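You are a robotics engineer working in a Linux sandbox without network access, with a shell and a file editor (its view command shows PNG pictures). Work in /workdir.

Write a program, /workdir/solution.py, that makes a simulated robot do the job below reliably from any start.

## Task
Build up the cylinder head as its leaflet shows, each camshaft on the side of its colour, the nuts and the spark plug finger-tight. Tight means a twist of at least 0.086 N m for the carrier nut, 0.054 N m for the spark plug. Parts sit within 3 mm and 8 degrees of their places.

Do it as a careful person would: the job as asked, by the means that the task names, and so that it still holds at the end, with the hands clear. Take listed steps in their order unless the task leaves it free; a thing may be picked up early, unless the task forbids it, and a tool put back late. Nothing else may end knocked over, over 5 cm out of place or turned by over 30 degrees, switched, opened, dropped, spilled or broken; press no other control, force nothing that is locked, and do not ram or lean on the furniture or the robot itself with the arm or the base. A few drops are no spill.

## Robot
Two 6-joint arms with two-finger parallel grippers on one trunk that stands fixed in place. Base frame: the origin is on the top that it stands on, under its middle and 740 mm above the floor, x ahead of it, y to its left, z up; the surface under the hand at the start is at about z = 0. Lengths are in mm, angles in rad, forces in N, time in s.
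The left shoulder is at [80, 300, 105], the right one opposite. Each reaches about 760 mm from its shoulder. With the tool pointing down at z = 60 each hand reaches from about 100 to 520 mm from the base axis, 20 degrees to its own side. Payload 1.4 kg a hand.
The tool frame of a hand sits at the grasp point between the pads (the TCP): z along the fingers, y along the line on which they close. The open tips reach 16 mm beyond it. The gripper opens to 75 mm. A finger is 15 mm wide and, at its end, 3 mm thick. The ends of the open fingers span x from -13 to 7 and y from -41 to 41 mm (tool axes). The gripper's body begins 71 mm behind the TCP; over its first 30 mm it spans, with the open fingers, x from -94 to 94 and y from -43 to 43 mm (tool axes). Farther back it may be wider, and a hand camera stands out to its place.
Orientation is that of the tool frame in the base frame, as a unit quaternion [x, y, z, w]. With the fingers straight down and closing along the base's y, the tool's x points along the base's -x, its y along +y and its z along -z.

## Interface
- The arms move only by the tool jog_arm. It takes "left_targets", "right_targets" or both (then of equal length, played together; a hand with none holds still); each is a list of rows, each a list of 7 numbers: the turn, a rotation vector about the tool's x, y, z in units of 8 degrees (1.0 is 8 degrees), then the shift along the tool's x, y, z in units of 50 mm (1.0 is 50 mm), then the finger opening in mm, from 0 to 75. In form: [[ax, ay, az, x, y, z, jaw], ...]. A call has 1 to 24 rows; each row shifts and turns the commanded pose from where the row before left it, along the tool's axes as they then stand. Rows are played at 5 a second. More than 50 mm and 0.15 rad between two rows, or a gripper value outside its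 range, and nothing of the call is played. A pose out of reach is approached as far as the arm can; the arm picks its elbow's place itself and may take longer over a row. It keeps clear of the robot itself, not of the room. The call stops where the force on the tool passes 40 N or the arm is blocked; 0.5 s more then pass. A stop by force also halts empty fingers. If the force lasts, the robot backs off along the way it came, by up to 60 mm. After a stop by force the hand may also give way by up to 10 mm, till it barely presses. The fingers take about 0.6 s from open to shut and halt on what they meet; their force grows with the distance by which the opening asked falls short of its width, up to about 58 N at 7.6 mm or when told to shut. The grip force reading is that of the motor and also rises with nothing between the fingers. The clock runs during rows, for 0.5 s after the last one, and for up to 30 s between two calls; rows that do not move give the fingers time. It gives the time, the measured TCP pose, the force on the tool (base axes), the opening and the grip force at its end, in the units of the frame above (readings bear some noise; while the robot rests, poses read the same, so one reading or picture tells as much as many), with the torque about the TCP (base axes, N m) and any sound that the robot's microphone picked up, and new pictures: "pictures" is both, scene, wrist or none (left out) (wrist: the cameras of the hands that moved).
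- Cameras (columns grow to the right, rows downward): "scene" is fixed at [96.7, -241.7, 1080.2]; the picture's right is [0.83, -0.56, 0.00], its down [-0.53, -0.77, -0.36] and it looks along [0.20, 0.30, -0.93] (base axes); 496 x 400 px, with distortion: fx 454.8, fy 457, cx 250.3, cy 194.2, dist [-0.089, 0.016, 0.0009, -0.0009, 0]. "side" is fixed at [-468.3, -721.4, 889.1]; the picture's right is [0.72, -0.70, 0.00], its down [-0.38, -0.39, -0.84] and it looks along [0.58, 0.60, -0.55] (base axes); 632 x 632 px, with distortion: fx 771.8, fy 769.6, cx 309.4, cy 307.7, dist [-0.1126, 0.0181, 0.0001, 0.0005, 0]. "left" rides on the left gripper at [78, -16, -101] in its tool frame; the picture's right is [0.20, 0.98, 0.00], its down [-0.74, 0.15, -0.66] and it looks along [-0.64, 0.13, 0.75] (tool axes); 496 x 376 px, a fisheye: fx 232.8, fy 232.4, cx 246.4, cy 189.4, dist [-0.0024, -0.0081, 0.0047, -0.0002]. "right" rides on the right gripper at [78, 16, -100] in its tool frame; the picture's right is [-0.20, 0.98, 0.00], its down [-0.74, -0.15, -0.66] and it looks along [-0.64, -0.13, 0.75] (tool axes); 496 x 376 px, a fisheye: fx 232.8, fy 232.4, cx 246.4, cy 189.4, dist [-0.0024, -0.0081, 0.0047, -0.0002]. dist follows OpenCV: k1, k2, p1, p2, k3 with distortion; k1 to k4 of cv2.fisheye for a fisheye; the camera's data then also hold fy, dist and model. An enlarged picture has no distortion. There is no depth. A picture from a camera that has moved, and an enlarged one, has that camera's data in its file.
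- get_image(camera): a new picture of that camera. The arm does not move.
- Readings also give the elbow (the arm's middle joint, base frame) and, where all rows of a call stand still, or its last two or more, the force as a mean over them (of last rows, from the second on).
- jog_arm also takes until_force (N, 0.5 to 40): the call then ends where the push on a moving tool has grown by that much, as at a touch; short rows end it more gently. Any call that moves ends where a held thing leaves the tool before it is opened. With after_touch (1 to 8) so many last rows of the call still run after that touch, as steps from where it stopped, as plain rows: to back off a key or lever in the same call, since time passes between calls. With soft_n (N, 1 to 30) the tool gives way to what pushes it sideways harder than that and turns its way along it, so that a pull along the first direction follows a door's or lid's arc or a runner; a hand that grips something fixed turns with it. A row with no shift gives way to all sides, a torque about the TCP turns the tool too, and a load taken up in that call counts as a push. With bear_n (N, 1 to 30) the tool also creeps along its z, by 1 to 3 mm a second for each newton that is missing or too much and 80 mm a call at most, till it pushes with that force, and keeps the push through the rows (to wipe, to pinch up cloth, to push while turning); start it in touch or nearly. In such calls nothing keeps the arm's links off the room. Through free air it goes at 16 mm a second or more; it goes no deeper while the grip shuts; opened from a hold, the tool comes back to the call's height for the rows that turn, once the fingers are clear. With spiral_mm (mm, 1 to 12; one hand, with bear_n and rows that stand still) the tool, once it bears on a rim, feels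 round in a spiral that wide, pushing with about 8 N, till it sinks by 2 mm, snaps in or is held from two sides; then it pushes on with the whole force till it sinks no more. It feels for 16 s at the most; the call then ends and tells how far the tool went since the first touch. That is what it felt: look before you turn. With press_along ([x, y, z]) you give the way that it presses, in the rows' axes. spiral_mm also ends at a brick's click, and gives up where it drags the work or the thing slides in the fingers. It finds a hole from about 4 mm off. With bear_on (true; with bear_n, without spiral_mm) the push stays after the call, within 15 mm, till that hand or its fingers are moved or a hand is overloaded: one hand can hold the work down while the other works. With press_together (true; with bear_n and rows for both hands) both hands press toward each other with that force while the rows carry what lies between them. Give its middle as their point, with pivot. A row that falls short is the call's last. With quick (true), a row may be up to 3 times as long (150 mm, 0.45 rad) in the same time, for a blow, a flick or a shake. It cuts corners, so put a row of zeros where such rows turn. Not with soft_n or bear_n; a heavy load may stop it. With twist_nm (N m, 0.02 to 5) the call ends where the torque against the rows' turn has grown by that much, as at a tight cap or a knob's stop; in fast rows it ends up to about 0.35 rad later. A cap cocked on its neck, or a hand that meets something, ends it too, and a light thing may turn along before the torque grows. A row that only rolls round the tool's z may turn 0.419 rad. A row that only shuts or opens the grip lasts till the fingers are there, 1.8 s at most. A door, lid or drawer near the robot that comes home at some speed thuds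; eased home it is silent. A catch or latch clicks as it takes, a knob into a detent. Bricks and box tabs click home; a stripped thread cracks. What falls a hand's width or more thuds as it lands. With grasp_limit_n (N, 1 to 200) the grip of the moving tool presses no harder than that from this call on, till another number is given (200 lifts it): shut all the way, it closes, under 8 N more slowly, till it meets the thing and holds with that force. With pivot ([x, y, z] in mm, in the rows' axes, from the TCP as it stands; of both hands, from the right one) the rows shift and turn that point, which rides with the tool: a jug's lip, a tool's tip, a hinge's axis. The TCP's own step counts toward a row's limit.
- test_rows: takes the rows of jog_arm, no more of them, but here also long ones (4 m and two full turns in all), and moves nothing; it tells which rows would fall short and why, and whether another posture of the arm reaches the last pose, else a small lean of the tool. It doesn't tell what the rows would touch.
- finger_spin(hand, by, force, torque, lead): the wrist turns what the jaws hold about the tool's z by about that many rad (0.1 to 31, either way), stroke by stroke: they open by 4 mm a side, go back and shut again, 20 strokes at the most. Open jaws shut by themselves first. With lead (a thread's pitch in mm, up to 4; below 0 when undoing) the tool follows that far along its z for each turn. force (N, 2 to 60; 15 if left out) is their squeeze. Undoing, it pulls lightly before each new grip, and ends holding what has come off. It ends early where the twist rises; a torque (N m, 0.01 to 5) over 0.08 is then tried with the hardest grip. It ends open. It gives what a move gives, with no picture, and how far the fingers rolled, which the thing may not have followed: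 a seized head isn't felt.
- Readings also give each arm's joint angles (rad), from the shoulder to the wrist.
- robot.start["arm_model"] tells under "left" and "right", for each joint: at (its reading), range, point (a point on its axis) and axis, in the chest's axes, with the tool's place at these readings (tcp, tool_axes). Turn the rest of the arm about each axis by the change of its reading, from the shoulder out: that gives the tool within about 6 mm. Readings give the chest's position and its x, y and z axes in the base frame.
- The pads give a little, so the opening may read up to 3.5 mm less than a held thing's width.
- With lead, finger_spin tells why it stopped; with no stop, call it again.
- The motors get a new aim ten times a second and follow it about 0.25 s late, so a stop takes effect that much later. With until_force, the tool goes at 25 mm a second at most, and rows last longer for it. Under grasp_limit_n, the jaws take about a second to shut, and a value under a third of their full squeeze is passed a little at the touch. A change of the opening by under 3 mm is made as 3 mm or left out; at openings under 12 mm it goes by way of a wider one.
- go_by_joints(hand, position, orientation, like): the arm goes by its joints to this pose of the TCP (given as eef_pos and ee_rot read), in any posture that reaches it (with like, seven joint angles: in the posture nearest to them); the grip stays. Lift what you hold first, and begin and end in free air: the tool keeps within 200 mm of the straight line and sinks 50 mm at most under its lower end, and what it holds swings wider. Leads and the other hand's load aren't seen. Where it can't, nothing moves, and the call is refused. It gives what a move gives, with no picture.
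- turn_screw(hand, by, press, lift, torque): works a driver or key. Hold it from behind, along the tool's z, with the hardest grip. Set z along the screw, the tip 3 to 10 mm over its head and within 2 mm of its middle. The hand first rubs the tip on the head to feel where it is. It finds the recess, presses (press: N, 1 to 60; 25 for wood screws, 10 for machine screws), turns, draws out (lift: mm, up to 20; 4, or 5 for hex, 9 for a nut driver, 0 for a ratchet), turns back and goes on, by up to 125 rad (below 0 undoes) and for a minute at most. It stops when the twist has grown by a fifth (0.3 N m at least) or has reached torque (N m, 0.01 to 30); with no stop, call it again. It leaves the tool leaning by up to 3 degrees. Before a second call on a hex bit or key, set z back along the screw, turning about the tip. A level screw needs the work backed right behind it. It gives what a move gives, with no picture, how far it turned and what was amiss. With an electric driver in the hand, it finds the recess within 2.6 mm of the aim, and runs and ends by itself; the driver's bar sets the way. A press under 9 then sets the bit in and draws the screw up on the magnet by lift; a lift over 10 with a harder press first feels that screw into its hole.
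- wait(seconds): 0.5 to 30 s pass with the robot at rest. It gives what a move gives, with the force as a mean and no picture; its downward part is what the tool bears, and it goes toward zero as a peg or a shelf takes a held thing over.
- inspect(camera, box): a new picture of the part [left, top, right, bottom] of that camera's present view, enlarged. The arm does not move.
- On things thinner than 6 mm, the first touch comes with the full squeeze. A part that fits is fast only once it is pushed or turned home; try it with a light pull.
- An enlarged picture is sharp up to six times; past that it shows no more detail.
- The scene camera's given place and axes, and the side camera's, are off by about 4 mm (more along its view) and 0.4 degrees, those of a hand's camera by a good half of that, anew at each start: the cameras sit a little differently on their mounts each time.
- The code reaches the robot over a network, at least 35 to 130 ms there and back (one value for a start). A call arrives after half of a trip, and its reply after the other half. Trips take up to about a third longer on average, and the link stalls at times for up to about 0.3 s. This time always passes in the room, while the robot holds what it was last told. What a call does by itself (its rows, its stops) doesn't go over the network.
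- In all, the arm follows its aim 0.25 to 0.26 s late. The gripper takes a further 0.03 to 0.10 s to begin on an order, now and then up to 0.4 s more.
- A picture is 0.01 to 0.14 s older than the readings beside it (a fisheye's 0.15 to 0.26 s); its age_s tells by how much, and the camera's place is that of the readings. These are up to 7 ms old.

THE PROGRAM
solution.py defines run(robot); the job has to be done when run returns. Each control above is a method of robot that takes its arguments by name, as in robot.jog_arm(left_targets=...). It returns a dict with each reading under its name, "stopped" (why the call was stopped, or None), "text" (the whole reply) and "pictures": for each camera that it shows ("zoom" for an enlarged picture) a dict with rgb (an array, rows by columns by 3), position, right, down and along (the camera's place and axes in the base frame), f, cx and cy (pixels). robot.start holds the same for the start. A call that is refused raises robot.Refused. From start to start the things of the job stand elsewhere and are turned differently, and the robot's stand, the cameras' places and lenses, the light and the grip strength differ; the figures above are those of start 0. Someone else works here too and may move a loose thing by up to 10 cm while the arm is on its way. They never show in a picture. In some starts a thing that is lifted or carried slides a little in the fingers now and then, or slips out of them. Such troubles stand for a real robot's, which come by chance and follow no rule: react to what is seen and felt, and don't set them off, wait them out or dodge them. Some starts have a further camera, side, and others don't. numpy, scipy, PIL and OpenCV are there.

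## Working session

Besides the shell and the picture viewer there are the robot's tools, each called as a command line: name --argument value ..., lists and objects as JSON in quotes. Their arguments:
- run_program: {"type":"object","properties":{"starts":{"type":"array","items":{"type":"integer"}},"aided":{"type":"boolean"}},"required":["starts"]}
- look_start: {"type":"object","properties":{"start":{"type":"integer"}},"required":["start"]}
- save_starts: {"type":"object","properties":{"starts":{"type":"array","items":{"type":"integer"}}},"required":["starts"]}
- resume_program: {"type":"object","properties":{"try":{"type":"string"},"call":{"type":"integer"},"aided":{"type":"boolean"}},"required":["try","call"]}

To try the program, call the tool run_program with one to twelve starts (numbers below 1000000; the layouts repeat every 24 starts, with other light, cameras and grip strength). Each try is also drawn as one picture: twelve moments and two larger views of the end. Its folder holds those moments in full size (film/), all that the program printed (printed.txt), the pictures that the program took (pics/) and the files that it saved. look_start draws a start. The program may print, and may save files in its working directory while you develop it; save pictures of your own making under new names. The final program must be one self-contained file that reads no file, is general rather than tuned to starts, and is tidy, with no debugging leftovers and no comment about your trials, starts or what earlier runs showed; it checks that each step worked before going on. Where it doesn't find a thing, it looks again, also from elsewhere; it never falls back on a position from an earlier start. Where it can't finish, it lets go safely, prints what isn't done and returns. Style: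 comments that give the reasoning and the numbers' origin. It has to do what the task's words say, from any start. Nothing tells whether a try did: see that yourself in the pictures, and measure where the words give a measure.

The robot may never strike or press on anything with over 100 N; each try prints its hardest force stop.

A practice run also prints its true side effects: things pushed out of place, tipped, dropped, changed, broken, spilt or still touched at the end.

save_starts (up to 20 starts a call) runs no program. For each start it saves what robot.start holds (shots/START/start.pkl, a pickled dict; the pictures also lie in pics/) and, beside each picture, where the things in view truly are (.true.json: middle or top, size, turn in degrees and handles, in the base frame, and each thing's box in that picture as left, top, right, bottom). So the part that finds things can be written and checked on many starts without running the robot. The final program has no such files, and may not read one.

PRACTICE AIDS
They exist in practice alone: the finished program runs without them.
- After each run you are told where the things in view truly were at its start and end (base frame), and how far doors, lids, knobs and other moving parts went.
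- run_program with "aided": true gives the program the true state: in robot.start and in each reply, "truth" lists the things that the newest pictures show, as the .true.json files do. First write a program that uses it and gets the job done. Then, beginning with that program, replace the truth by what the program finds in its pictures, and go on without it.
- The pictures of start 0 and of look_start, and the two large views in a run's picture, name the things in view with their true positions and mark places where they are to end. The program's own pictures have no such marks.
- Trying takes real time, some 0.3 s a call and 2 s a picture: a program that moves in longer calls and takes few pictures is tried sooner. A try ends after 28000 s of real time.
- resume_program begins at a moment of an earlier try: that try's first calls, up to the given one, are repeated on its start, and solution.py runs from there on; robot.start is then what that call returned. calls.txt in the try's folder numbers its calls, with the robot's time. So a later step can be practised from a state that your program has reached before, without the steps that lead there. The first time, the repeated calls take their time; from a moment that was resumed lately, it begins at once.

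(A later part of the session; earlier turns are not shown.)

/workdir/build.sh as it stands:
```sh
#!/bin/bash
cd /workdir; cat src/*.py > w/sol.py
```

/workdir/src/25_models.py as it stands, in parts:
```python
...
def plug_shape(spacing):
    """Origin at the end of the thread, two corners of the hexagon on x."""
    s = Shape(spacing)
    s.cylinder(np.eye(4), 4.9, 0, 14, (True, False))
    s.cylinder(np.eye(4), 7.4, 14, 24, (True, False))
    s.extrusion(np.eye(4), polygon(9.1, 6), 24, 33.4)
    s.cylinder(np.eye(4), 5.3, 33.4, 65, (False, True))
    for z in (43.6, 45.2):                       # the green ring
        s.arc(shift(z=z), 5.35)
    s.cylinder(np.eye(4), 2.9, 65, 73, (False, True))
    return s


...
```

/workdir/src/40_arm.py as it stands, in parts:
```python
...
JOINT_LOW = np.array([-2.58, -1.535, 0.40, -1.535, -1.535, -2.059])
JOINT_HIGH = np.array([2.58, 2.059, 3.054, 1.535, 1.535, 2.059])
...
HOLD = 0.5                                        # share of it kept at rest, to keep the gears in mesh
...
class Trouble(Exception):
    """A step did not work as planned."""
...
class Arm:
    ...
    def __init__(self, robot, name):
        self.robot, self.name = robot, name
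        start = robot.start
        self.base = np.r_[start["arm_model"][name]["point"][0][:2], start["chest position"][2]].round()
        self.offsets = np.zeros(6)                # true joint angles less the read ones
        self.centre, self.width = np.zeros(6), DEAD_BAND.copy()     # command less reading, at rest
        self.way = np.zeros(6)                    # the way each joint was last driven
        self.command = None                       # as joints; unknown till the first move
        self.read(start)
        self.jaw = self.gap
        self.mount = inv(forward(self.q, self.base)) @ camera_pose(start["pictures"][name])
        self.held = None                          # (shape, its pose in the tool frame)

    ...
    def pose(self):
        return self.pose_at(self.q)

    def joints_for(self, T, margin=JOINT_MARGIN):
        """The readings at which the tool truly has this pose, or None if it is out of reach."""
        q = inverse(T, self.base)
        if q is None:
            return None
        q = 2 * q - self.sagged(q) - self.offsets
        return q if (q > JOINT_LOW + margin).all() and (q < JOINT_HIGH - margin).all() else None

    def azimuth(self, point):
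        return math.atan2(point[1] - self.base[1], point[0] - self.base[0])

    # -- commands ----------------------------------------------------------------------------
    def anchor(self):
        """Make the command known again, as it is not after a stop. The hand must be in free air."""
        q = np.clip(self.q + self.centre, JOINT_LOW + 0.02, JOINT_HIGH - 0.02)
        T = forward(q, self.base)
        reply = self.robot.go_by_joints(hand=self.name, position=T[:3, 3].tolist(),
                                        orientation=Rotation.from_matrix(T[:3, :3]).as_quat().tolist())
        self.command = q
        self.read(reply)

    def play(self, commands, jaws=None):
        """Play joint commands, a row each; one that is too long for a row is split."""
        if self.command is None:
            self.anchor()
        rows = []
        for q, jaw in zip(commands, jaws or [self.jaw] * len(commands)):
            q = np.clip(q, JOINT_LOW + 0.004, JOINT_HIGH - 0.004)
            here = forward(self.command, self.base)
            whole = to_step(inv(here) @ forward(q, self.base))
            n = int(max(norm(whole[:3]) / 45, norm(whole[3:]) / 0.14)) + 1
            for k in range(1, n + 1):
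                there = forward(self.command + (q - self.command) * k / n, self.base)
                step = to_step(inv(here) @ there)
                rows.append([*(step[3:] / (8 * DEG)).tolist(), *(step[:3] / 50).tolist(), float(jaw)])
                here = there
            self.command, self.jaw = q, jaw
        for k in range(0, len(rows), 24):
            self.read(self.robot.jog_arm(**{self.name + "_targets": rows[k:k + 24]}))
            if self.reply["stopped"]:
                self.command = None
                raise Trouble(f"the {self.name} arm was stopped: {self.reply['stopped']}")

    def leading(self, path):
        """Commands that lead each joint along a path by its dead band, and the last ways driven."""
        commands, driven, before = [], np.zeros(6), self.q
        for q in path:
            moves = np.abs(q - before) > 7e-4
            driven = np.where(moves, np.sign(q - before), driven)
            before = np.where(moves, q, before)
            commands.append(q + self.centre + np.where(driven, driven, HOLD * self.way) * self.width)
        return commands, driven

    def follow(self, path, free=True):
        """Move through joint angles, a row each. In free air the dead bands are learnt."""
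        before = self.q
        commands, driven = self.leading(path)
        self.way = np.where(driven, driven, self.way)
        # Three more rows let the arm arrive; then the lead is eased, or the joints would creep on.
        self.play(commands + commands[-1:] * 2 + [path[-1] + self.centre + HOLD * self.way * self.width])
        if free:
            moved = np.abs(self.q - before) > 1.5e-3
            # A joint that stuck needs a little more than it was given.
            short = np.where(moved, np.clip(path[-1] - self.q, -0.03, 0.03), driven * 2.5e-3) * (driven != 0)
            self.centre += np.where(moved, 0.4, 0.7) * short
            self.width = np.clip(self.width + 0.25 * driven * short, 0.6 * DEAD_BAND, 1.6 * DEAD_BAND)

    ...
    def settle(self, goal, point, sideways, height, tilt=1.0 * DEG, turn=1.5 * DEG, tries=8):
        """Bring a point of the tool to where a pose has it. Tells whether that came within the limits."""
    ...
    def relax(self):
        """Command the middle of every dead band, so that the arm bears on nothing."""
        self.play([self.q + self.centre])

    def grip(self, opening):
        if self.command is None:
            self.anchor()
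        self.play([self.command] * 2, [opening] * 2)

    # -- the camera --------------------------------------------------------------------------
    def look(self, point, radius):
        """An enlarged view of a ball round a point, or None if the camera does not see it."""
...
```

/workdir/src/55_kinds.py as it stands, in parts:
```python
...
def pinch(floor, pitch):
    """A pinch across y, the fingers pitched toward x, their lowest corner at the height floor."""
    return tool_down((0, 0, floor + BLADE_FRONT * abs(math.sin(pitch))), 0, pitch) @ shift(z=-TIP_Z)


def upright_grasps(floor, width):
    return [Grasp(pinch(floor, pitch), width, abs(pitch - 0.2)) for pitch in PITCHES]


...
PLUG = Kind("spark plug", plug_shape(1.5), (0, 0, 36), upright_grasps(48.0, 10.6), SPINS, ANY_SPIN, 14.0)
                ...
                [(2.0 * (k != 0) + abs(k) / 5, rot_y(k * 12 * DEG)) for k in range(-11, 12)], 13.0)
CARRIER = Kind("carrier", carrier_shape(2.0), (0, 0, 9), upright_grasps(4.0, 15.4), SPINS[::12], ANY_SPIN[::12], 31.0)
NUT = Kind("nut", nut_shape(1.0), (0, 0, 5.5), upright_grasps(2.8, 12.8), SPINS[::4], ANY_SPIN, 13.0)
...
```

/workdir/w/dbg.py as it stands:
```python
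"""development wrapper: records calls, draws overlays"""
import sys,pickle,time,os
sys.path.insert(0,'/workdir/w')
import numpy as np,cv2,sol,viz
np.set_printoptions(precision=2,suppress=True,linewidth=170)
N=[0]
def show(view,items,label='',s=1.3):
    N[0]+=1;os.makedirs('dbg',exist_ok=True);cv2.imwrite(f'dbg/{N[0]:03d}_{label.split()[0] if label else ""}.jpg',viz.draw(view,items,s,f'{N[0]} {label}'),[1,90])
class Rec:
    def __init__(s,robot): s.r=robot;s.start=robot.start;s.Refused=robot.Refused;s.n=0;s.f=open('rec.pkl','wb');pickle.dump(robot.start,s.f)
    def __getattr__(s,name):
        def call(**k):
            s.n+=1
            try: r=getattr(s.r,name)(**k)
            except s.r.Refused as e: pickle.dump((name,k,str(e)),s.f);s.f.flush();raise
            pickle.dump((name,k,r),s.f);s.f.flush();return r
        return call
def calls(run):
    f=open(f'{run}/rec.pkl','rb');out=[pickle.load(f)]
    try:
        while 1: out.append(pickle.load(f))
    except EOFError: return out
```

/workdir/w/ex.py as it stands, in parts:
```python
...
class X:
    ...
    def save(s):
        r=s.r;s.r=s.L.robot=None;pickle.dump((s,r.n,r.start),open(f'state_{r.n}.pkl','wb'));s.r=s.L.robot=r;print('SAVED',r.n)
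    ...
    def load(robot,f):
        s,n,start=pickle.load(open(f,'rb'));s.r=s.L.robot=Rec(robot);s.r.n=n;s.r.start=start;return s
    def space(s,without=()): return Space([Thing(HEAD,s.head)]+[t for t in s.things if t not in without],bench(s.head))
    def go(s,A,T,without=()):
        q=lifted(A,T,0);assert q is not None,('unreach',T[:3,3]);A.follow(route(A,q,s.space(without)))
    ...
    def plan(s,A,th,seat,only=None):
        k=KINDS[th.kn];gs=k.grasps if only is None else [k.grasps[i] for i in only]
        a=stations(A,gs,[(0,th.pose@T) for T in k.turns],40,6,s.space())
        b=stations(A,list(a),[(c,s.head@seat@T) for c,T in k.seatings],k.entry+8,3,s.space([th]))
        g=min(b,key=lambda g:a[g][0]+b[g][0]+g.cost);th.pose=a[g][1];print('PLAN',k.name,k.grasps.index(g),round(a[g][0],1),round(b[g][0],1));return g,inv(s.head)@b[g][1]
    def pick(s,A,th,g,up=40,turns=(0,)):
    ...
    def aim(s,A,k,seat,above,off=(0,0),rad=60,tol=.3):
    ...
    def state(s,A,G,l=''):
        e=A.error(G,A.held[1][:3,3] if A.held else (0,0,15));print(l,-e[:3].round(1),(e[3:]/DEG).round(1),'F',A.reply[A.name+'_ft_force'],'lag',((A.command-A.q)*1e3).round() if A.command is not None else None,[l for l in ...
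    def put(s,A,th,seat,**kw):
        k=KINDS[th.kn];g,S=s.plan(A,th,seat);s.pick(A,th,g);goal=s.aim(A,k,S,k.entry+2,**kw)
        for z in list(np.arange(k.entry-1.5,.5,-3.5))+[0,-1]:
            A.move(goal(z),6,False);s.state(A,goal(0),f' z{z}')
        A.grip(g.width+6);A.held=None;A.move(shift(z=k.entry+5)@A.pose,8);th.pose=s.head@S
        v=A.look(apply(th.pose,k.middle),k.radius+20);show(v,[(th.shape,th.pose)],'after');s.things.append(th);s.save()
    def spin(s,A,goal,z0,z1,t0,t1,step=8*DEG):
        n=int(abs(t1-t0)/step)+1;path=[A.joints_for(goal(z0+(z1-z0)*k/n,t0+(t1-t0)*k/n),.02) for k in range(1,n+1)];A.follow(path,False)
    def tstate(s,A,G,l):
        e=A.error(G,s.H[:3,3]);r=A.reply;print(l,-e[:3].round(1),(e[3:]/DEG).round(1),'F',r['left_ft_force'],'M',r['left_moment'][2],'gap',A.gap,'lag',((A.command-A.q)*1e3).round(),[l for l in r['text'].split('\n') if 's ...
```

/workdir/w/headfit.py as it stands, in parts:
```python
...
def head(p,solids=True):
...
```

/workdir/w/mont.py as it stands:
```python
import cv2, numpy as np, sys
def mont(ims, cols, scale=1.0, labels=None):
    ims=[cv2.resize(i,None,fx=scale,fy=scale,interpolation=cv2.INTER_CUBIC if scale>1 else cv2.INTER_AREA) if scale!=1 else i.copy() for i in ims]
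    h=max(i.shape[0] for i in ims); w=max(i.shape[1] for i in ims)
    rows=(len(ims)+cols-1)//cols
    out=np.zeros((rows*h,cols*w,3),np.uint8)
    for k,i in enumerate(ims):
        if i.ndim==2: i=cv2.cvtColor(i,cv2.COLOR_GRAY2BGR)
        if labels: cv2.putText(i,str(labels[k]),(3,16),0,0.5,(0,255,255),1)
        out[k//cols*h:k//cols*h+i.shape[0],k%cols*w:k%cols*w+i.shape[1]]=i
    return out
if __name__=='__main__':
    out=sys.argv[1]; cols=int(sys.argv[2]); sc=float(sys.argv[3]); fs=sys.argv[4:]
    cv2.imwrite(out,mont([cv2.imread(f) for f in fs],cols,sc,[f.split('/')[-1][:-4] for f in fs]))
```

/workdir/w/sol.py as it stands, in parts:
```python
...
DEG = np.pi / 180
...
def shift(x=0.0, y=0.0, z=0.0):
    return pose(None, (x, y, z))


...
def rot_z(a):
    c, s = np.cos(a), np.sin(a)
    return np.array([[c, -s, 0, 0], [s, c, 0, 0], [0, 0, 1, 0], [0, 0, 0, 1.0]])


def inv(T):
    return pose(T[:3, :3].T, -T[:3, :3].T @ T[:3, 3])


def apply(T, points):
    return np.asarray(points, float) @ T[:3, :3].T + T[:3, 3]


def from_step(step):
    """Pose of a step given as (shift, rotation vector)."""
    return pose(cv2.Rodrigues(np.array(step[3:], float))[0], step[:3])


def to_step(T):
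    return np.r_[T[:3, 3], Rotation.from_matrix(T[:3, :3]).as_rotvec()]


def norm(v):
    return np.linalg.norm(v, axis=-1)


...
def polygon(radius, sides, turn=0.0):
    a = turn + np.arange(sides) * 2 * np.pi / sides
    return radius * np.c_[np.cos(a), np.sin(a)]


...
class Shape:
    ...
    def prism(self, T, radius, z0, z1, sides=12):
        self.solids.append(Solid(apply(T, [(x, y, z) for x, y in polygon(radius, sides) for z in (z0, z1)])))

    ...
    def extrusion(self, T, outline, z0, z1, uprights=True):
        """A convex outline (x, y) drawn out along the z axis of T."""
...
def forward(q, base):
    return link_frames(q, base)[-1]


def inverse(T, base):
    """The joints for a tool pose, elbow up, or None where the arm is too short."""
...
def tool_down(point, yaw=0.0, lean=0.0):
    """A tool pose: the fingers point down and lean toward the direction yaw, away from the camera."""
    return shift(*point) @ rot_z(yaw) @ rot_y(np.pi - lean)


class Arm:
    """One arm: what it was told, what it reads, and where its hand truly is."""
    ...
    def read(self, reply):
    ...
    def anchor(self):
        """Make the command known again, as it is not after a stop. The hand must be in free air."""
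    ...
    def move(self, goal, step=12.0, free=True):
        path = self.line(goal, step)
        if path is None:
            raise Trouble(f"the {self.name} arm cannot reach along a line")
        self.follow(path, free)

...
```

View /workdir/w/m.png

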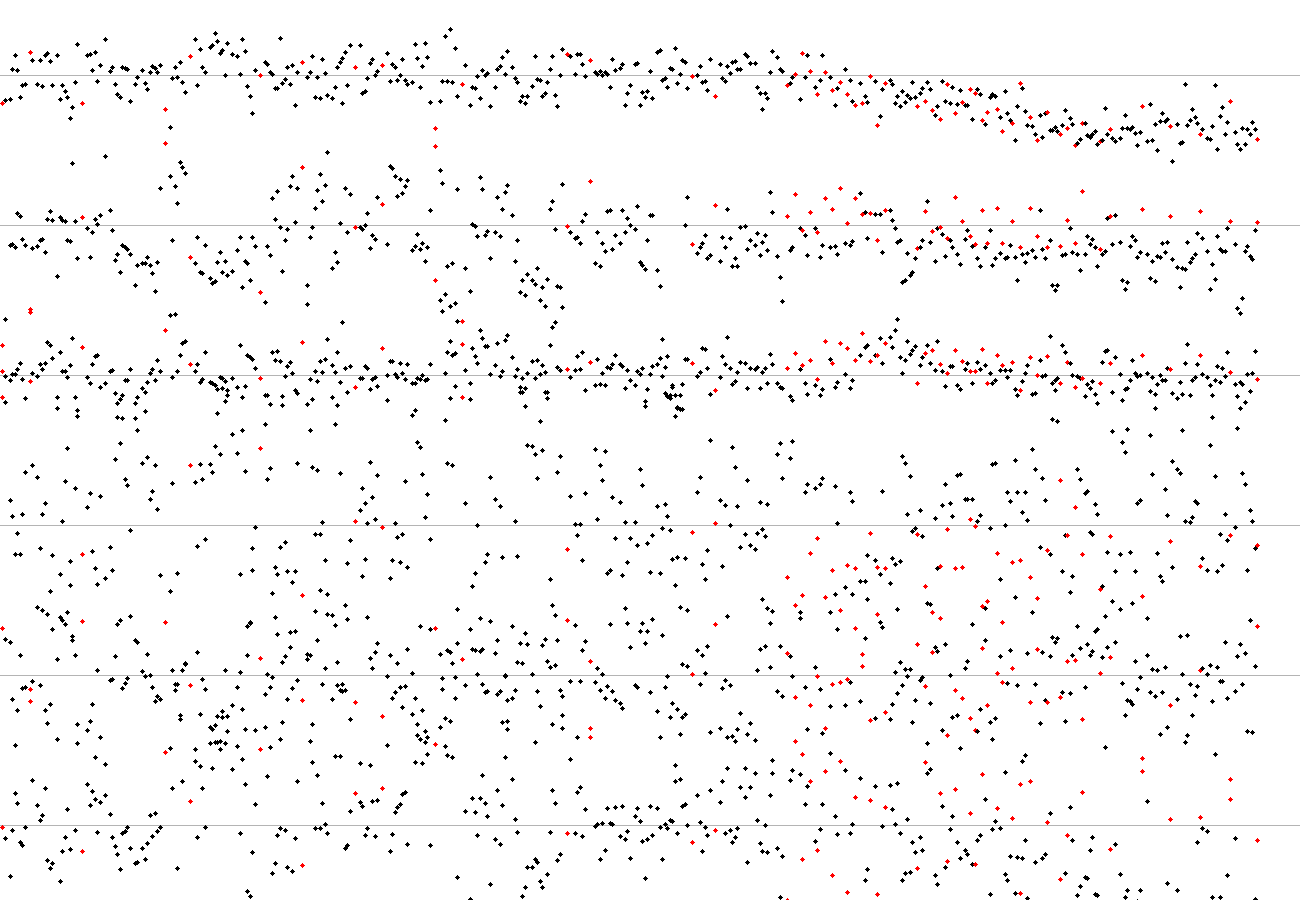

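```bash
cd /workdir; cat > solution.py <<'E'
import sys; sys.path.insert(0,'/workdir/w')
from ex import *
def run(robot):
    A=Arm(robot,'left');A.anchor();A.move(tool_down((300,300,130),0,.2))
    def rows(S):return [*(to_step(S)[3:]/(8*DEG)).tolist(),*(S[:3,3]/50).tolist(),40]
    def test(name,S,n,reps=8,split=False):
        out=[]
        for k in range(reps):
            if split:
                m=np.eye(4)
                for j in range(n): m=m@S
                a=robot.jog_arm(left_targets=[rows(S)]*n)['left_eef_pos'];st=to_step(inv(m));R=[];here=np.eye(4)
                for j in range(1,13): th=from_step(st*j/12);R.append(rows(inv(here)@th));here=th
                b=robot.jog_arm(left_targets=R)['left_eef_pos']
            else:
                a=robot.jog_arm(left_targets=[rows(S)]*n)['left_eef_pos'];b=robot.jog_arm(left_targets=[rows(inv(S))]*n)['left_eef_pos']
            out.append(np.r_[a,b])
        print(name,np.array(out[-1])-np.array(out[1]))
    test('roll only',from_step([0,0,0,0,0,.125]),10)
    test('roll+0.2',from_step([.2,0,0,0,0,.125]),10,split=True)
    test('roll+1.5',from_step([1.5,.7,0,0,0,.125]),10)
    test('roll+1.5 split',from_step([1.5,.7,0,0,0,.125]),10,split=True)
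    test('tilted',from_step([0,.5,0,.025,0,.12]),10)
    test('tiny',from_step([.04,.07,0,0,0,0]),22,split=True)
E
```

```text
(no output)
```

run_program --starts '[9]'

```text
start 9: the program ran to its end; ended at 282 s after 98 calls; force stops 0; side effects: none; picture: runs/020_start9/film.png
truly, at the start (base frame, mm): blue inlet camshaft middle [452.0, 285.0, 34.0], turned -90.0 degrees; red exhaust camshaft middle [368.0, 285.0, 34.0], turned -90.0 degrees; bucket tappet middle [313.0, 243.0, 11.0], turned -104.0 degrees; bucket tappet middle [536.0, 183.0, 11.0], turned 98.0 degrees; bucket tappet middle [128.0, 242.0, 11.0], turned 97.0 degrees; bucket tappet middle [515.0, 336.0, 11.0], turned 86.0 degrees; dowel pin middle [236.0, 129.0, 12.0], turned -93.0 degrees; cam carrier middle [318.0, -116.0, 9.0], turned 133.0 degrees; dowel pin middle [515.0, 24.0, 12.0], turned 154.0 degrees; cam carrier middle [267.0, 226.0, 9.0], turned 176.0 degrees; carrier nut middle [269.0, -24.0, 6.0], turned 0.0 degrees; carrier nut middle [522.0, -8.0, 6.0], turned 1.0 degrees; carrier nut middle [157.0, 78.0, 6.0], turned 109.0 degrees; carrier nut middle [547.0, -192.0, 6.0], turned 139.0 degrees; spark plug middle [426.0, -123.0, 48.0], turned -101.0 degrees; large golden gear middle [377.0, -285.0, 19.0], turned -90.0 degrees
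truly, at the end (base frame, mm): blue inlet camshaft middle [452.0, 285.0, 34.0], turned -90.0 degrees; red exhaust camshaft middle [368.0, 285.0, 34.0], turned -90.0 degrees; bucket tappet middle [313.0, 243.0, 11.0], turned -104.0 degrees; bucket tappet middle [536.0, 183.0, 11.0], turned 98.0 degrees; bucket tappet middle [128.0, 242.0, 11.0], turned 97.0 degrees; bucket tappet middle [515.0, 336.0, 11.0], turned 86.0 degrees; dowel pin middle [236.0, 129.0, 12.0], turned -93.0 degrees; cam carrier middle [318.0, -116.0, 9.0], turned 133.0 degrees; dowel pin middle [515.0, 24.0, 12.0], turned 154.0 degrees; cam carrier middle [267.0, 226.0, 9.0], turned 176.0 degrees; carrier nut middle [269.0, -24.0, 6.0], turned 0.0 degrees; carrier nut middle [522.0, -8.0, 6.0], turned 1.0 degrees; carrier nut middle [157.0, 78.0, 6.0], turned 109.0 degrees; carrier nut middle [547.0, -192.0, 6.0], turned 139.0 degrees; spark plug middle [426.0, -123.0, 48.0], turned -101.0 degrees; large golden gear middle [377.0, -285.0, 19.0], turned -90.0 degrees
roll only [-0.8  0.7 -0.8  0.2 -0.1  0.1]
roll+0.2 [ 0.   0.8 -0.8  1.8  0.7  0.7]
roll+1.5 [ 1.4 -0.5  1.2  1.7  1.   1. ]
roll+1.5 split [-0.6  0.3 -0.4  0.2  0.8 -0.1]
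tilted [ 0.9 -1.5  0.9 -1.4 -1.   0.8]
tiny [4.5 5.  1.9 4.7 5.1 1.6]
```

```bash
cd /workdir/w; cat > t.py <<'E'
from dbg import *
from sol import *
from ex import X
s,n,start=pickle.load(open('../runs/013_start9/state_67.pkl','rb'));A=s.L
T0=forward(A.command,A.base);A.command=None;C=[]
for run in('016','018','019'):
  for n,k,r in calls(f'../runs/{run}_start9')[1:]:
    if n=='jog_arm': A.read(r);C.append((k['left_targets'],A.q))
def sim(name,f,g=lambda T:T,h=lambda T:T):
    T=T0.copy();L=[]
    for rows,q in C:
        for row in rows: T=g(T@from_step(np.r_[f(np.array(row[3:6])*50),np.array(row[:3])*8*DEG]))
        T=h(T);L.append((inverse(T,A.base)-q)*1e3)
    L=np.array(L);print(name,[L[a:b].mean(0).round() for a,b in((150,230),(-55,None))])
def rp(T):T=T.copy();T[:3,3]=T[:3,3].round(1);return T
sim('exact',lambda s:s);sim('tool .1',lambda s:s.round(1));sim('tool .05',lambda s:(s*20).round()/20);sim('abs .1',lambda s:s,rp);sim('call .1',lambda s:s,h=rp)
for d in(.05,.1,.15,.25,.5): sim(f'dead {d}',lambda s:s*(np.abs(s)>d));sim(f'deadn {d}',lambda s:s*(norm(s)>d))
print(np.array(C[-100][0])[:,3:6]*50)
E
python3 t.py
```

```text
exact [array([ -0., -14.,  11., -18.,  -3.,   2.]), array([-34., -16.,  -5.,  22.,  -1., -16.])]
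tool .1 [array([  0.,  -8.,   4., -17.,  -3.,   2.]), array([-0.,  0., -1.,  2.,  4., 17.])]
tool .05 [array([ -2., -15.,  10., -17.,  -3.,   0.]), array([-35., -13., -10.,  23.,  -1., -18.])]
abs .1 [array([ -2., -11.,   8., -18.,  -3.,  -0.]), array([-39., -16., -37.,  53.,  -2., -21.])]
call .1 [array([ -2., -13.,   7., -16.,  -3.,   0.]), array([-33., -14., -10.,  25.,  -1., -15.])]
dead 0.05 [array([ -0., -14.,  11., -18.,  -3.,   2.]), array([-34., -10.,  -0.,  11.,  -1., -16.])]
deadn 0.05 [array([ -0., -14.,  11., -18.,  -3.,   2.]), array([-34., -16.,  -5.,  22.,  -1., -16.])]
dead 0.1 [array([ -0., -13.,  10., -19.,  -3.,   2.]), array([-33.,  -2., -22.,  24.,  -1., -16.])]
deadn 0.1 [array([ -0., -14.,  11., -18.,  -3.,   2.]), array([-34., -16.,  -5.,  22.,  -1., -16.])]
dead 0.15 [array([  1., -11.,   8., -19.,  -3.,   2.]), array([-44.,  -0., -77.,  78.,  -2., -26.])]
deadn 0.15 [array([ -0., -14.,  11., -18.,  -3.,   2.]), array([-34., -16.,  -5.,  22.,  -1., -16.])]
dead 0.25 [array([  3., -12.,  12., -22.,  -2.,   5.]), array([ -32.,   54., -199.,  146.,   -1.,  -15.])]
deadn 0.25 [array([  0., -14.,  11., -18.,  -3.,   2.]), array([-33., -15.,  -5.,  21.,  -1., -15.])]
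dead 0.5 [array([  4.,  22., -32., -13.,  -1.,   6.]), array([-258., -243.,  203.,   39.,  -34., -240.])]
deadn 0.5 [array([ -1., -16.,  15., -20.,  -3.,   1.]), array([-185.,  -75.,   38.,   36.,  -23., -167.])]
[[ 0.75 -0.2   0.04]
 [ 0.43 -0.16  0.1 ]
 [ 2.07  1.11 -0.41]
 [ 1.78  1.25 -0.34]
 [ 0.1  -0.52 -0.01]
 [ 0.1  -0.52 -0.01]
 [ 0.1  -0.52 -0.01]
 [ 0.1  -0.52 -0.01]
 [ 0.1  -0.52 -0.02]
 [ 0.1  -0.51 -0.02]
 [-0.06 -0.25 -0.84]
 [-0.21 -0.24 -0.8 ]
 [ 0.11 -0.51 -0.03]
 [ 0.11 -0.51 -0.03]
 [ 0.11 -0.5  -0.04]
 [ 0.11 -0.5  -0.04]
 [ 0.11 -0.5  -0.04]
 [ 0.1  -0.49 -0.05]
 [ 0.    0.    0.  ]
 [ 0.    0.    0.  ]
 [ 2.67 -1.17 -0.26]]
```

```bash
cd /workdir; python3 - <<'E'
p='/workdir/src/40_arm.py';s=open(p).read()
a=s.index("    def anchor(self):");b=s.index("    def leading(self, path):")
s=s[:a]+'''    def anchor(self):
        """Make the command exactly known again. The hand must be in free air."""
        q = np.clip(self.q + self.centre, JOINT_LOW + 0.02, JOINT_HIGH - 0.02)
        T = forward(q, self.base)
        try:
            reply = self.robot.go_by_joints(hand=self.name, position=T[:3, 3].round(1).tolist(),
                                            orientation=Rotation.from_matrix(T[:3, :3]).as_quat().tolist())
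        except self.robot.Refused:
            return
        self.command, self.aim, self.sure = q, T, not reply["stopped"]
        self.read(reply)

    def rows(self, commands, jaws):
        """The rows for some joint commands, a long one split, and the commanded pose they end at."""
        rows, here, before = [], self.aim, self.command
        for q, jaw in zip(commands, jaws):
            whole = to_step(inv(here) @ forward(q, self.base))
            n = int(max(norm(whole[:3]) / 45, norm(whole[3:]) / 0.14)) + 1
            for k in range(1, n + 1):
                step = to_step(inv(here) @ forward(before + (q - before) * k / n, self.base))
                # The robot rounds each row to 0.1 mm; so must this account, or it would drift.
                step = np.r_[step[:3].round(1), step[3:].round(4)]
                rows.append([*(step[3:] / (8 * DEG)).tolist(), *(step[:3] / 50).tolist(), float(jaw)])
                here = here @ from_step(step)
            before = q
        return rows, here

    def play(self, commands, jaws=None, **options):
        """Play joint commands, a row each."""
        commands = [np.clip(q, JOINT_LOW + 0.004, JOINT_HIGH - 0.004) for q in commands]
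        jaws = jaws or [self.jaw] * len(commands)
        rows, self.aim = self.rows(commands, jaws)
        self.command, self.jaw = commands[-1], jaws[-1]
        for k in range(0, len(rows), 24):
            reply = self.robot.jog_arm(**{self.name + "_targets": rows[k:k + 24]}, **options)
            self.read(reply)
            if reply["stopped"] or "out of reach" in reply["text"]:
                self.lose_count(reply)
                if reply["stopped"] or k + 24 < len(rows):
                    raise Trouble(f"the {self.name} arm was stopped: {reply['stopped'] or 'out of reach'}")

    def lose_count(self, reply):
        """After a stop or a row that fell short, the command is only known to be near the reading."""
        self.command, self.sure = None, False
        self.read(reply)
        self.command = self.q + (0 if reply["stopped"] else self.centre + HOLD * self.way * self.width)
        self.aim = forward(self.command, self.base)

'''+s[b:]
s=s.replace('''        if free:
            moved''','''        if free and self.sure:
            moved''')
s=s.replace('''        self.command = None                       # as joints; unknown till the first move
        self.read(start)
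''','''        self.command = None                       # as joints; aim is the same as a pose
        self.read(start)
        self.command, self.aim, self.sure = self.q, forward(self.q, self.base), False
''')
s=s.replace('''    def grip(self, opening):
        if self.command is None:
            self.anchor()
        self.play([self.command] * 2, [opening] * 2)
''','''    def grip(self, opening, **options):
        self.play([self.command] * 2, [opening] * 2, **options)
''')
open(p,'w').write(s)
p='/workdir/src/55_kinds.py';s=open(p).read()
s=s.replace("upright_grasps(4.0, 15.4)","upright_grasps(4.0, 18.0)")
open(p,'w').write(s)
p='/workdir/src/25_models.py';s=open(p).read()
s=s.replace("s.extrusion(np.eye(4), polygon(9.1, 6), 24, 33.4)","s.prism(np.eye(4), 9.1, 24, 33.4)")
open(p,'w').write(s)
p='/workdir/w/ex.py';s=open(p).read()
s=s.replace("s.r.start=start;return s","s.r.start=start\n        if not hasattr(s.L,'aim'): s.L.aim=forward(s.L.command,s.L.base);s.L.sure=False;s.L.anchor()\n        return s")
open(p,'w').write(s)
E
./build.sh; cat > solution.py <<'E'
import sys; sys.path.insert(0,'/workdir/w')
from ex import *
def run(robot):
    x=X.load(robot,'/workdir/runs/016_start9/state_170.pkl');A=x.L;T=x.all
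    # push on a dowel with shut fingers
    A.jaw=0;top=x.head@shift(0,52,111);g=lambda z:top@shift(z=z)@rot_z(A.azimuth(top[:3,3]))@pinch(-1.3,.2)
    x.go(A,g(25));A.move(g(4),6);A.settle(g(4),(0,0,15),.8,2)
    for z in(0,-8,-16,-24,-32,-42,-52): A.move(g(z),6,False);x.state(A,g(0),f'push {z}')
    A.relax();A.move(g(30))
    th=T[14];seat=shift(0,0,59);g,S=x.plan(A,th,seat,[1]);x.pick(A,th,g);x.H=H=A.held[1];p=H[:3,3]
    for z0 in(10,40,62):
        v=A.look(apply(A.pose@H,(0,0,z0)),20);show(v,[(th.shape,v.tool@H)],'plug')
    S=seat@rot_z(A.azimuth(apply(x.head,seat[:3,3]))+60*DEG);goal=x.aim(A,PLUG,S,16,rad=45)
    for z in (12,9,6,3): A.move(goal(z),6,False);z=x.tstate(A,goal(0),f'z{z}')
    x.C=goal(0)@H;x.z=z;x.save()
    for k in range(12):
        x.spin(A,goal,z-(3 if k==0 else 0),z-(3.4 if k==0 else .4),0,-120*DEG);x.tstate(A,goal(0,-120*DEG),f'turned {k}');z-=.4
        A.relax();A.grip(20);A.follow([A.joints_for(goal(z,-120*DEG*(1-j/16)),.02) for j in range(1,17)]);A.settle(goal(z),p,1.3,2,2*DEG,3*DEG)
        if k%3==0:
            v=A.look(apply(x.head@seat,(0,0,30)),32);show(v,[],f'back {k}')
        A.grip(0)
    x.z=z;x.save()
E
```

```text
(no output)
```

resume_program --try "016_start9" --call 170

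```text
start 9: the program crashed; ended at 285 s after 14 calls; force stops 0; side effects: none; picture: runs/021_start9/film.png
truly, at the start (base frame, mm): blue inlet camshaft middle [452.0, 285.0, 34.0], turned -90.0 degrees; red exhaust camshaft middle [368.0, 285.0, 34.0], turned -90.0 degrees; bucket tappet middle [313.0, 243.0, 11.0], turned -104.0 degrees; bucket tappet middle [536.0, 183.0, 11.0], turned 98.0 degrees; bucket tappet middle [128.0, 242.0, 11.0], turned 97.0 degrees; bucket tappet middle [515.0, 336.0, 11.0], turned 86.0 degrees; dowel pin middle [236.0, 129.0, 12.0], turned -93.0 degrees; cam carrier middle [318.0, -116.0, 9.0], turned 133.0 degrees; dowel pin middle [515.0, 24.0, 12.0], turned 154.0 degrees; cam carrier middle [267.0, 226.0, 9.0], turned 176.0 degrees; carrier nut middle [269.0, -24.0, 6.0], turned 0.0 degrees; carrier nut middle [522.0, -8.0, 6.0], turned 1.0 degrees; carrier nut middle [157.0, 78.0, 6.0], turned 109.0 degrees; carrier nut middle [547.0, -192.0, 6.0], turned 139.0 degrees; spark plug middle [426.0, -123.0, 48.0], turned -101.0 degrees; large golden gear middle [377.0, -285.0, 19.0], turned -90.0 degrees
truly, at the end (base frame, mm): blue inlet camshaft middle [452.0, 285.0, 34.0], turned -90.0 degrees; red exhaust camshaft middle [368.0, 285.0, 34.0], turned -90.0 degrees; bucket tappet middle [403.0, 61.0, 73.0], turned -103.0 degrees; bucket tappet middle [404.0, 99.0, 73.0], turned 38.0 degrees; bucket tappet middle [128.0, 242.0, 11.0], turned 97.0 degrees; bucket tappet middle [327.0, 62.0, 73.0], turned -34.0 degrees; dowel pin middle [365.0, 28.0, 99.0], turned -63.0 degrees; cam carrier middle [318.0, -116.0, 9.0], turned 133.0 degrees; dowel pin middle [365.0, 132.0, 99.0], turned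 140.0 degrees; cam carrier middle [267.0, 226.0, 9.0], turned 176.0 degrees; carrier nut middle [269.0, -24.0, 6.0], turned 0.0 degrees; carrier nut middle [522.0, -8.0, 6.0], turned 1.0 degrees; carrier nut middle [157.0, 78.0, 6.0], turned 109.0 degrees; carrier nut middle [547.0, -192.0, 6.0], turned 139.0 degrees; spark plug middle [426.0, -123.0, 48.0], turned -101.0 degrees; large golden gear middle [377.0, -285.0, 19.0], turned -90.0 degrees
push 0 [-1.3  0.8  0.7] [-0.5  0.1  0.1] F [0.2, -1.0, 4.7] lag [ 10.  12.   9. -14.  18.  13.] 
push -8 [-1.3  1.6  0.4] [-0.4 -0.1  0.1] F [1.7, -2.6, 9.5] lag [  6.  11.  41. -47.  14.   9.] 
push -16 [-1.2  1.2  0.7] [0.2 0.8 0.1] F [1.2, -0.8, 12.9] lag [  6.  29.  51. -56.  14.  -6.] 
push -24 [-1.   1.1  0.4] [0.8 2.  0.1] F [-1.9, 0.6, 15.4] lag [  6.  54.  49. -54.  14.  -6.] 
push -32 [-1.   1.3  0.3] [1.3 2.9 0. ] F [-2.8, 0.3, 19.4] lag [  6.  73.  55. -63.  14.  -6.] 
push -42 [-1.1  1.3  0.5] [1.8 3.7 0. ] F [-3.0, 1.7, 23.3] lag [  5.  95.  67. -80.  13.  -7.] 
push -52 [-1.9  1.3 -3.4] [1.9 3.8 0.1] F [-3.9, 2.5, 25.0] lag [   6.  104.   80. -101.   12.   -6.] 
Traceback (most recent call last):
  File "solution.py", line 10, in run
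    th=T[14];seat=shift(0,0,59);g,S=x.plan(A,th,seat,[1]);x.pick(A,th,g);x.H=H=A.held[1];p=H[:3,3]
                                    ~~~~~~^^^^^^^^^^^^^^^
  File "/workdir/w/ex.py", line 48, in plan
    g=min(b,key=lambda g:a[g][0]+b[g][0]+g.cost);th.pose=a[g][1];print('PLAN',k.name,k.grasps.index(g),round(a[g][0],1),round(b[g][0],1));return g,inv(s.head)@b[g][1]
ValueError: min() iterable argument is empty
```

```bash
cd /workdir/runs/021_start9; head -24 printed.txt | cut -c1-170; python3 ../../w/mont.py m.png 4 0.55 dbg/*.jpg
```

```text
push 0 [-1.3  0.8  0.7] [-0.5  0.1  0.1] F [0.2, -1.0, 4.7] lag [ 10.  12.   9. -14.  18.  13.] 
push -8 [-1.3  1.6  0.4] [-0.4 -0.1  0.1] F [1.7, -2.6, 9.5] lag [  6.  11.  41. -47.  14.   9.] 
push -16 [-1.2  1.2  0.7] [0.2 0.8 0.1] F [1.2, -0.8, 12.9] lag [  6.  29.  51. -56.  14.  -6.] 
push -24 [-1.   1.1  0.4] [0.8 2.  0.1] F [-1.9, 0.6, 15.4] lag [  6.  54.  49. -54.  14.  -6.] 
push -32 [-1.   1.3  0.3] [1.3 2.9 0. ] F [-2.8, 0.3, 19.4] lag [  6.  73.  55. -63.  14.  -6.] 
push -42 [-1.1  1.3  0.5] [1.8 3.7 0. ] F [-3.0, 1.7, 23.3] lag [  5.  95.  67. -80.  13.  -7.] 
push -52 [-1.9  1.3 -3.4] [1.9 3.8 0.1] F [-3.9, 2.5, 25.0] lag [   6.  104.   80. -101.   12.   -6.] 
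Traceback (most recent call last):
  File "solution.py", line 10, in run
    th=T[14];seat=shift(0,0,59);g,S=x.plan(A,th,seat,[1]);x.pick(A,th,g);x.H=H=A.held[1];p=H[:3,3]
                                    ~~~~~~^^^^^^^^^^^^^^^
  File "/workdir/w/ex.py", line 48, in plan
    g=min(b,key=lambda g:a[g][0]+b[g][0]+g.cost);th.pose=a[g][1];print('PLAN',k.name,k.grasps.index(g),round(a[g][0],1),round(b[g][0],1));return g,inv(s.head)@b[g][1]
ValueError: min() iterable argument is empty[ WARN:0@0.010] global loadsave.cpp:275 findDecoder imread_('dbg/*.jpg'): can't open/read file: check file path/integrity
Traceback (most recent call last):
  File "/workdir/runs/021_start9/../../w/mont.py", line 14, in <module>
    cv2.imwrite(out,mont([cv2.imread(f) for f in fs],cols,sc,[f.split('/')[-1][:-4] for f in fs]))
                    ~~~~^^^^^^^^^^^^^^^^^^^^^^^^^^^^^^^^^^^^^^^^^^^^^^^^^^^^^^^^^^^^^^^^^^^^^^^^^
  File "/workdir/runs/021_start9/../../w/mont.py", line 3, in mont
    ims=[cv2.resize(i,None,fx=scale,fy=scale,interpolation=cv2.INTER_CUBIC if scale>1 else cv2.INTER_AREA) if scale!=1 else i.copy() for i in ims]
         ~~~~~~~~~~^^^^^^^^^^^^^^^^^^^^^^^^^^^^^^^^^^^^^^^^^^^^^^^^^^^^^^^^^^^^^^^^^^^^^^^^^^^^^^^^^^^^^^^
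cv2.error: OpenCV(4.12.0) /io/opencv/modules/imgproc/src/resize.cpp:4208: error: (-215:Assertion failed) !ssize.empty() in function 'resize'
```

View /workdir/runs/021_start9/m.png

```text
The path /workdir/runs/021_start9/m.png does not exist. Please provide a valid path.
```

```bash
cd /workdir; python3 - <<'E'
s=open('solution.py').read()
a=s.index("    # push");b=s.index("    th=T[14]")
s=s[:a]+s[b:];s=s.replace("th,seat,[1])","th,seat)")
open('solution.py','w').write(s)
E
```

```text
(no output)
```

resume_program --try "016_start9" --call 170

```text
start 9: the program ran to its end; ended at 493 s after 125 calls; force stops 0; side effects: ch spark is still touched; picture: runs/022_start9/film.png
truly, at the start (base frame, mm): blue inlet camshaft middle [452.0, 285.0, 34.0], turned -90.0 degrees; red exhaust camshaft middle [368.0, 285.0, 34.0], turned -90.0 degrees; bucket tappet middle [313.0, 243.0, 11.0], turned -104.0 degrees; bucket tappet middle [536.0, 183.0, 11.0], turned 98.0 degrees; bucket tappet middle [128.0, 242.0, 11.0], turned 97.0 degrees; bucket tappet middle [515.0, 336.0, 11.0], turned 86.0 degrees; dowel pin middle [236.0, 129.0, 12.0], turned -93.0 degrees; cam carrier middle [318.0, -116.0, 9.0], turned 133.0 degrees; dowel pin middle [515.0, 24.0, 12.0], turned 154.0 degrees; cam carrier middle [267.0, 226.0, 9.0], turned 176.0 degrees; carrier nut middle [269.0, -24.0, 6.0], turned 0.0 degrees; carrier nut middle [522.0, -8.0, 6.0], turned 1.0 degrees; carrier nut middle [157.0, 78.0, 6.0], turned 109.0 degrees; carrier nut middle [547.0, -192.0, 6.0], turned 139.0 degrees; spark plug middle [426.0, -123.0, 48.0], turned -101.0 degrees; large golden gear middle [377.0, -285.0, 19.0], turned -90.0 degrees
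truly, at the end (base frame, mm): blue inlet camshaft middle [452.0, 285.0, 34.0], turned -90.0 degrees; red exhaust camshaft middle [368.0, 285.0, 34.0], turned -90.0 degrees; bucket tappet middle [403.0, 61.0, 73.0], turned -103.0 degrees; bucket tappet middle [404.0, 99.0, 73.0], turned 38.0 degrees; bucket tappet middle [128.0, 242.0, 11.0], turned 97.0 degrees; bucket tappet middle [327.0, 62.0, 73.0], turned -34.0 degrees; dowel pin middle [365.0, 28.0, 99.0], turned -63.0 degrees; cam carrier middle [318.0, -116.0, 9.0], turned 133.0 degrees; dowel pin middle [365.0, 132.0, 99.0], turned 140.0 degrees; cam carrier middle [267.0, 226.0, 9.0], turned 176.0 degrees; carrier nut middle [269.0, -24.0, 6.0], turned 0.0 degrees; carrier nut middle [522.0, -8.0, 6.0], turned 1.0 degrees; carrier nut middle [157.0, 78.0, 6.0], turned 109.0 degrees; carrier nut middle [547.0, -192.0, 6.0], turned 139.0 degrees; spark plug middle [365.0, 80.0, 101.0], turned -36.0 degrees; large golden gear middle [377.0, -285.0, 19.0], turned -90.0 degrees
PLAN spark plug 3 1.7 0.9
part 0.57 [1.96 1.58 0.33] [-0.04  0.    0.  ] grasp [ 0.66 -0.4   0.71] 9.4 57.4
inhand 0.59 [ 0.76 -0.16 -0.92] [-0.   -2.45 -0.02] sd [0.4  0.08 0.48]
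head 0.91 [2.18 0.9  0.7 ] aim False 9 [-1.38 -1.39  0.89] [-1.05 -0.07  0.94]
aim True 6 [-0.55 -0.96  0.16] [-0.86 -0.24  1.14]
aim True 3 [0.45 0.18 0.64] [-0.57 -0.43  1.15]
z12 [-1.  -0.7 11.7] [-0.  -0.1  0.2] F [0.8, -2.8, -0.1] M -0.02 gap 9.4 lag [  7. -19.   5. -12. -15.  -8.] 
z9 [-2.4 -2.1  6.8] [ 0.1 -0.3  0.3] F [0.5, -1.5, -0.1] M -0.02 gap 9.4 lag [ 10. -19.  -1.  -8. -19.  -5.] 
z6 [-2.5 -2.   7. ] [ 0.2 -0.3  0.3] F [0.4, -2.3, 0.8] M 0.06 gap 9.4 lag [ 10. -18.  10. -20. -19.  10.] 
z3 [-2.5 -2.   6.9] [ 0.2 -0.2  0.6] F [1.4, -3.7, 3.2] M 0.01 gap 9.4 lag [ 10. -15.  17. -26. -19.   4.] 
SAVED 211
turned 0 [-2.1 -0.5  5.9] [ 0.2 -0.3 -0.7] F [-2.0, 0.0, -1.5] M 0.06 gap 9.4 lag [  5.  12. -12.   2.   7.  23.] 
turned 1 [-2.4 -2.5  5.3] [ 0.3 -0.2  0. ] F [-2.5, -0.5, -1.0] M 0.09 gap 9.4 lag [ 10.  11. -26.  17.   7.  15.] 
turned 2 [-2.6 -2.3  6.5] [-0.  -0.5  0. ] F [-3.8, 0.2, 0.4] M 0.07 gap 9.4 lag [11.  9. -6.  0.  9. 15.] 
turned 3 [-2.4 -2.2  6.6] [ 0.2 -0.5 -0.3] F [-2.5, -0.5, -0.7] M 0.09 gap 9.4 lag [  9.  13. -16.  10.   7.  20.] 
turned 4 [-2.6 -3.   3.8] [ 0.  -0.3  0.3] F [-3.3, -1.6, 0.7] M 0.01 gap 9.4 lag [ 13.  10. -21.  16.  10.  11.] 
turned 5 [-2.6 -2.4  4.5] [-0.2 -0.6  0.5] F [-2.4, -0.6, -0.2] M 0.02 gap 9.4 lag [13.  6. -9.  4. 11.  6.] 
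turned 6 [-2.7 -1.8  2.1] [-0.5 -0.6  0.1] F [-3.1, -2.2, 0.1] M 0.11 gap 9.4 lag [ 14.   7. -16.  11.  19.  15.] 
turned 7 [-2.5 -1.2  1.9] [-0.6 -0.5  0.1] F [-2.6, -1.2, 0.2] M 0.04 gap 9.4 lag [ 14.   9. -14.   9.  20.  12.] 
turned 8 [-2.9 -2.6  2.4] [ 0.  -0.5  0.4] F [-1.4, -1.5, 0.1] M 0.02 gap 9.4 lag [ 13.  10. -16.  10.   9.   7.] 
turned 9 [-2.8 -4.1  2.7] [ 0.4 -0.4  0.4] F [-2.0, -2.5, 0.0] M 0.03 gap 9.4 lag [ 12.  14. -20.  17.   3.   9.] 
turned 10 [-2.5 -2.7  0.3] [-0.1 -0.5  0.5] F [-4.0, -1.2, 0.6] M 0.03 gap 9.4 lag [ 14.   6. -21.  17.  12.   7.] 
turned 11 [-2.7 -2.9  0.7] [-0.1 -0.6  0.1] F [-1.6, -1.6, 0.3] M 0.04 gap 9.4 lag [ 15.   7. -20.  17.  13.  14.] 
SAVED 295
```

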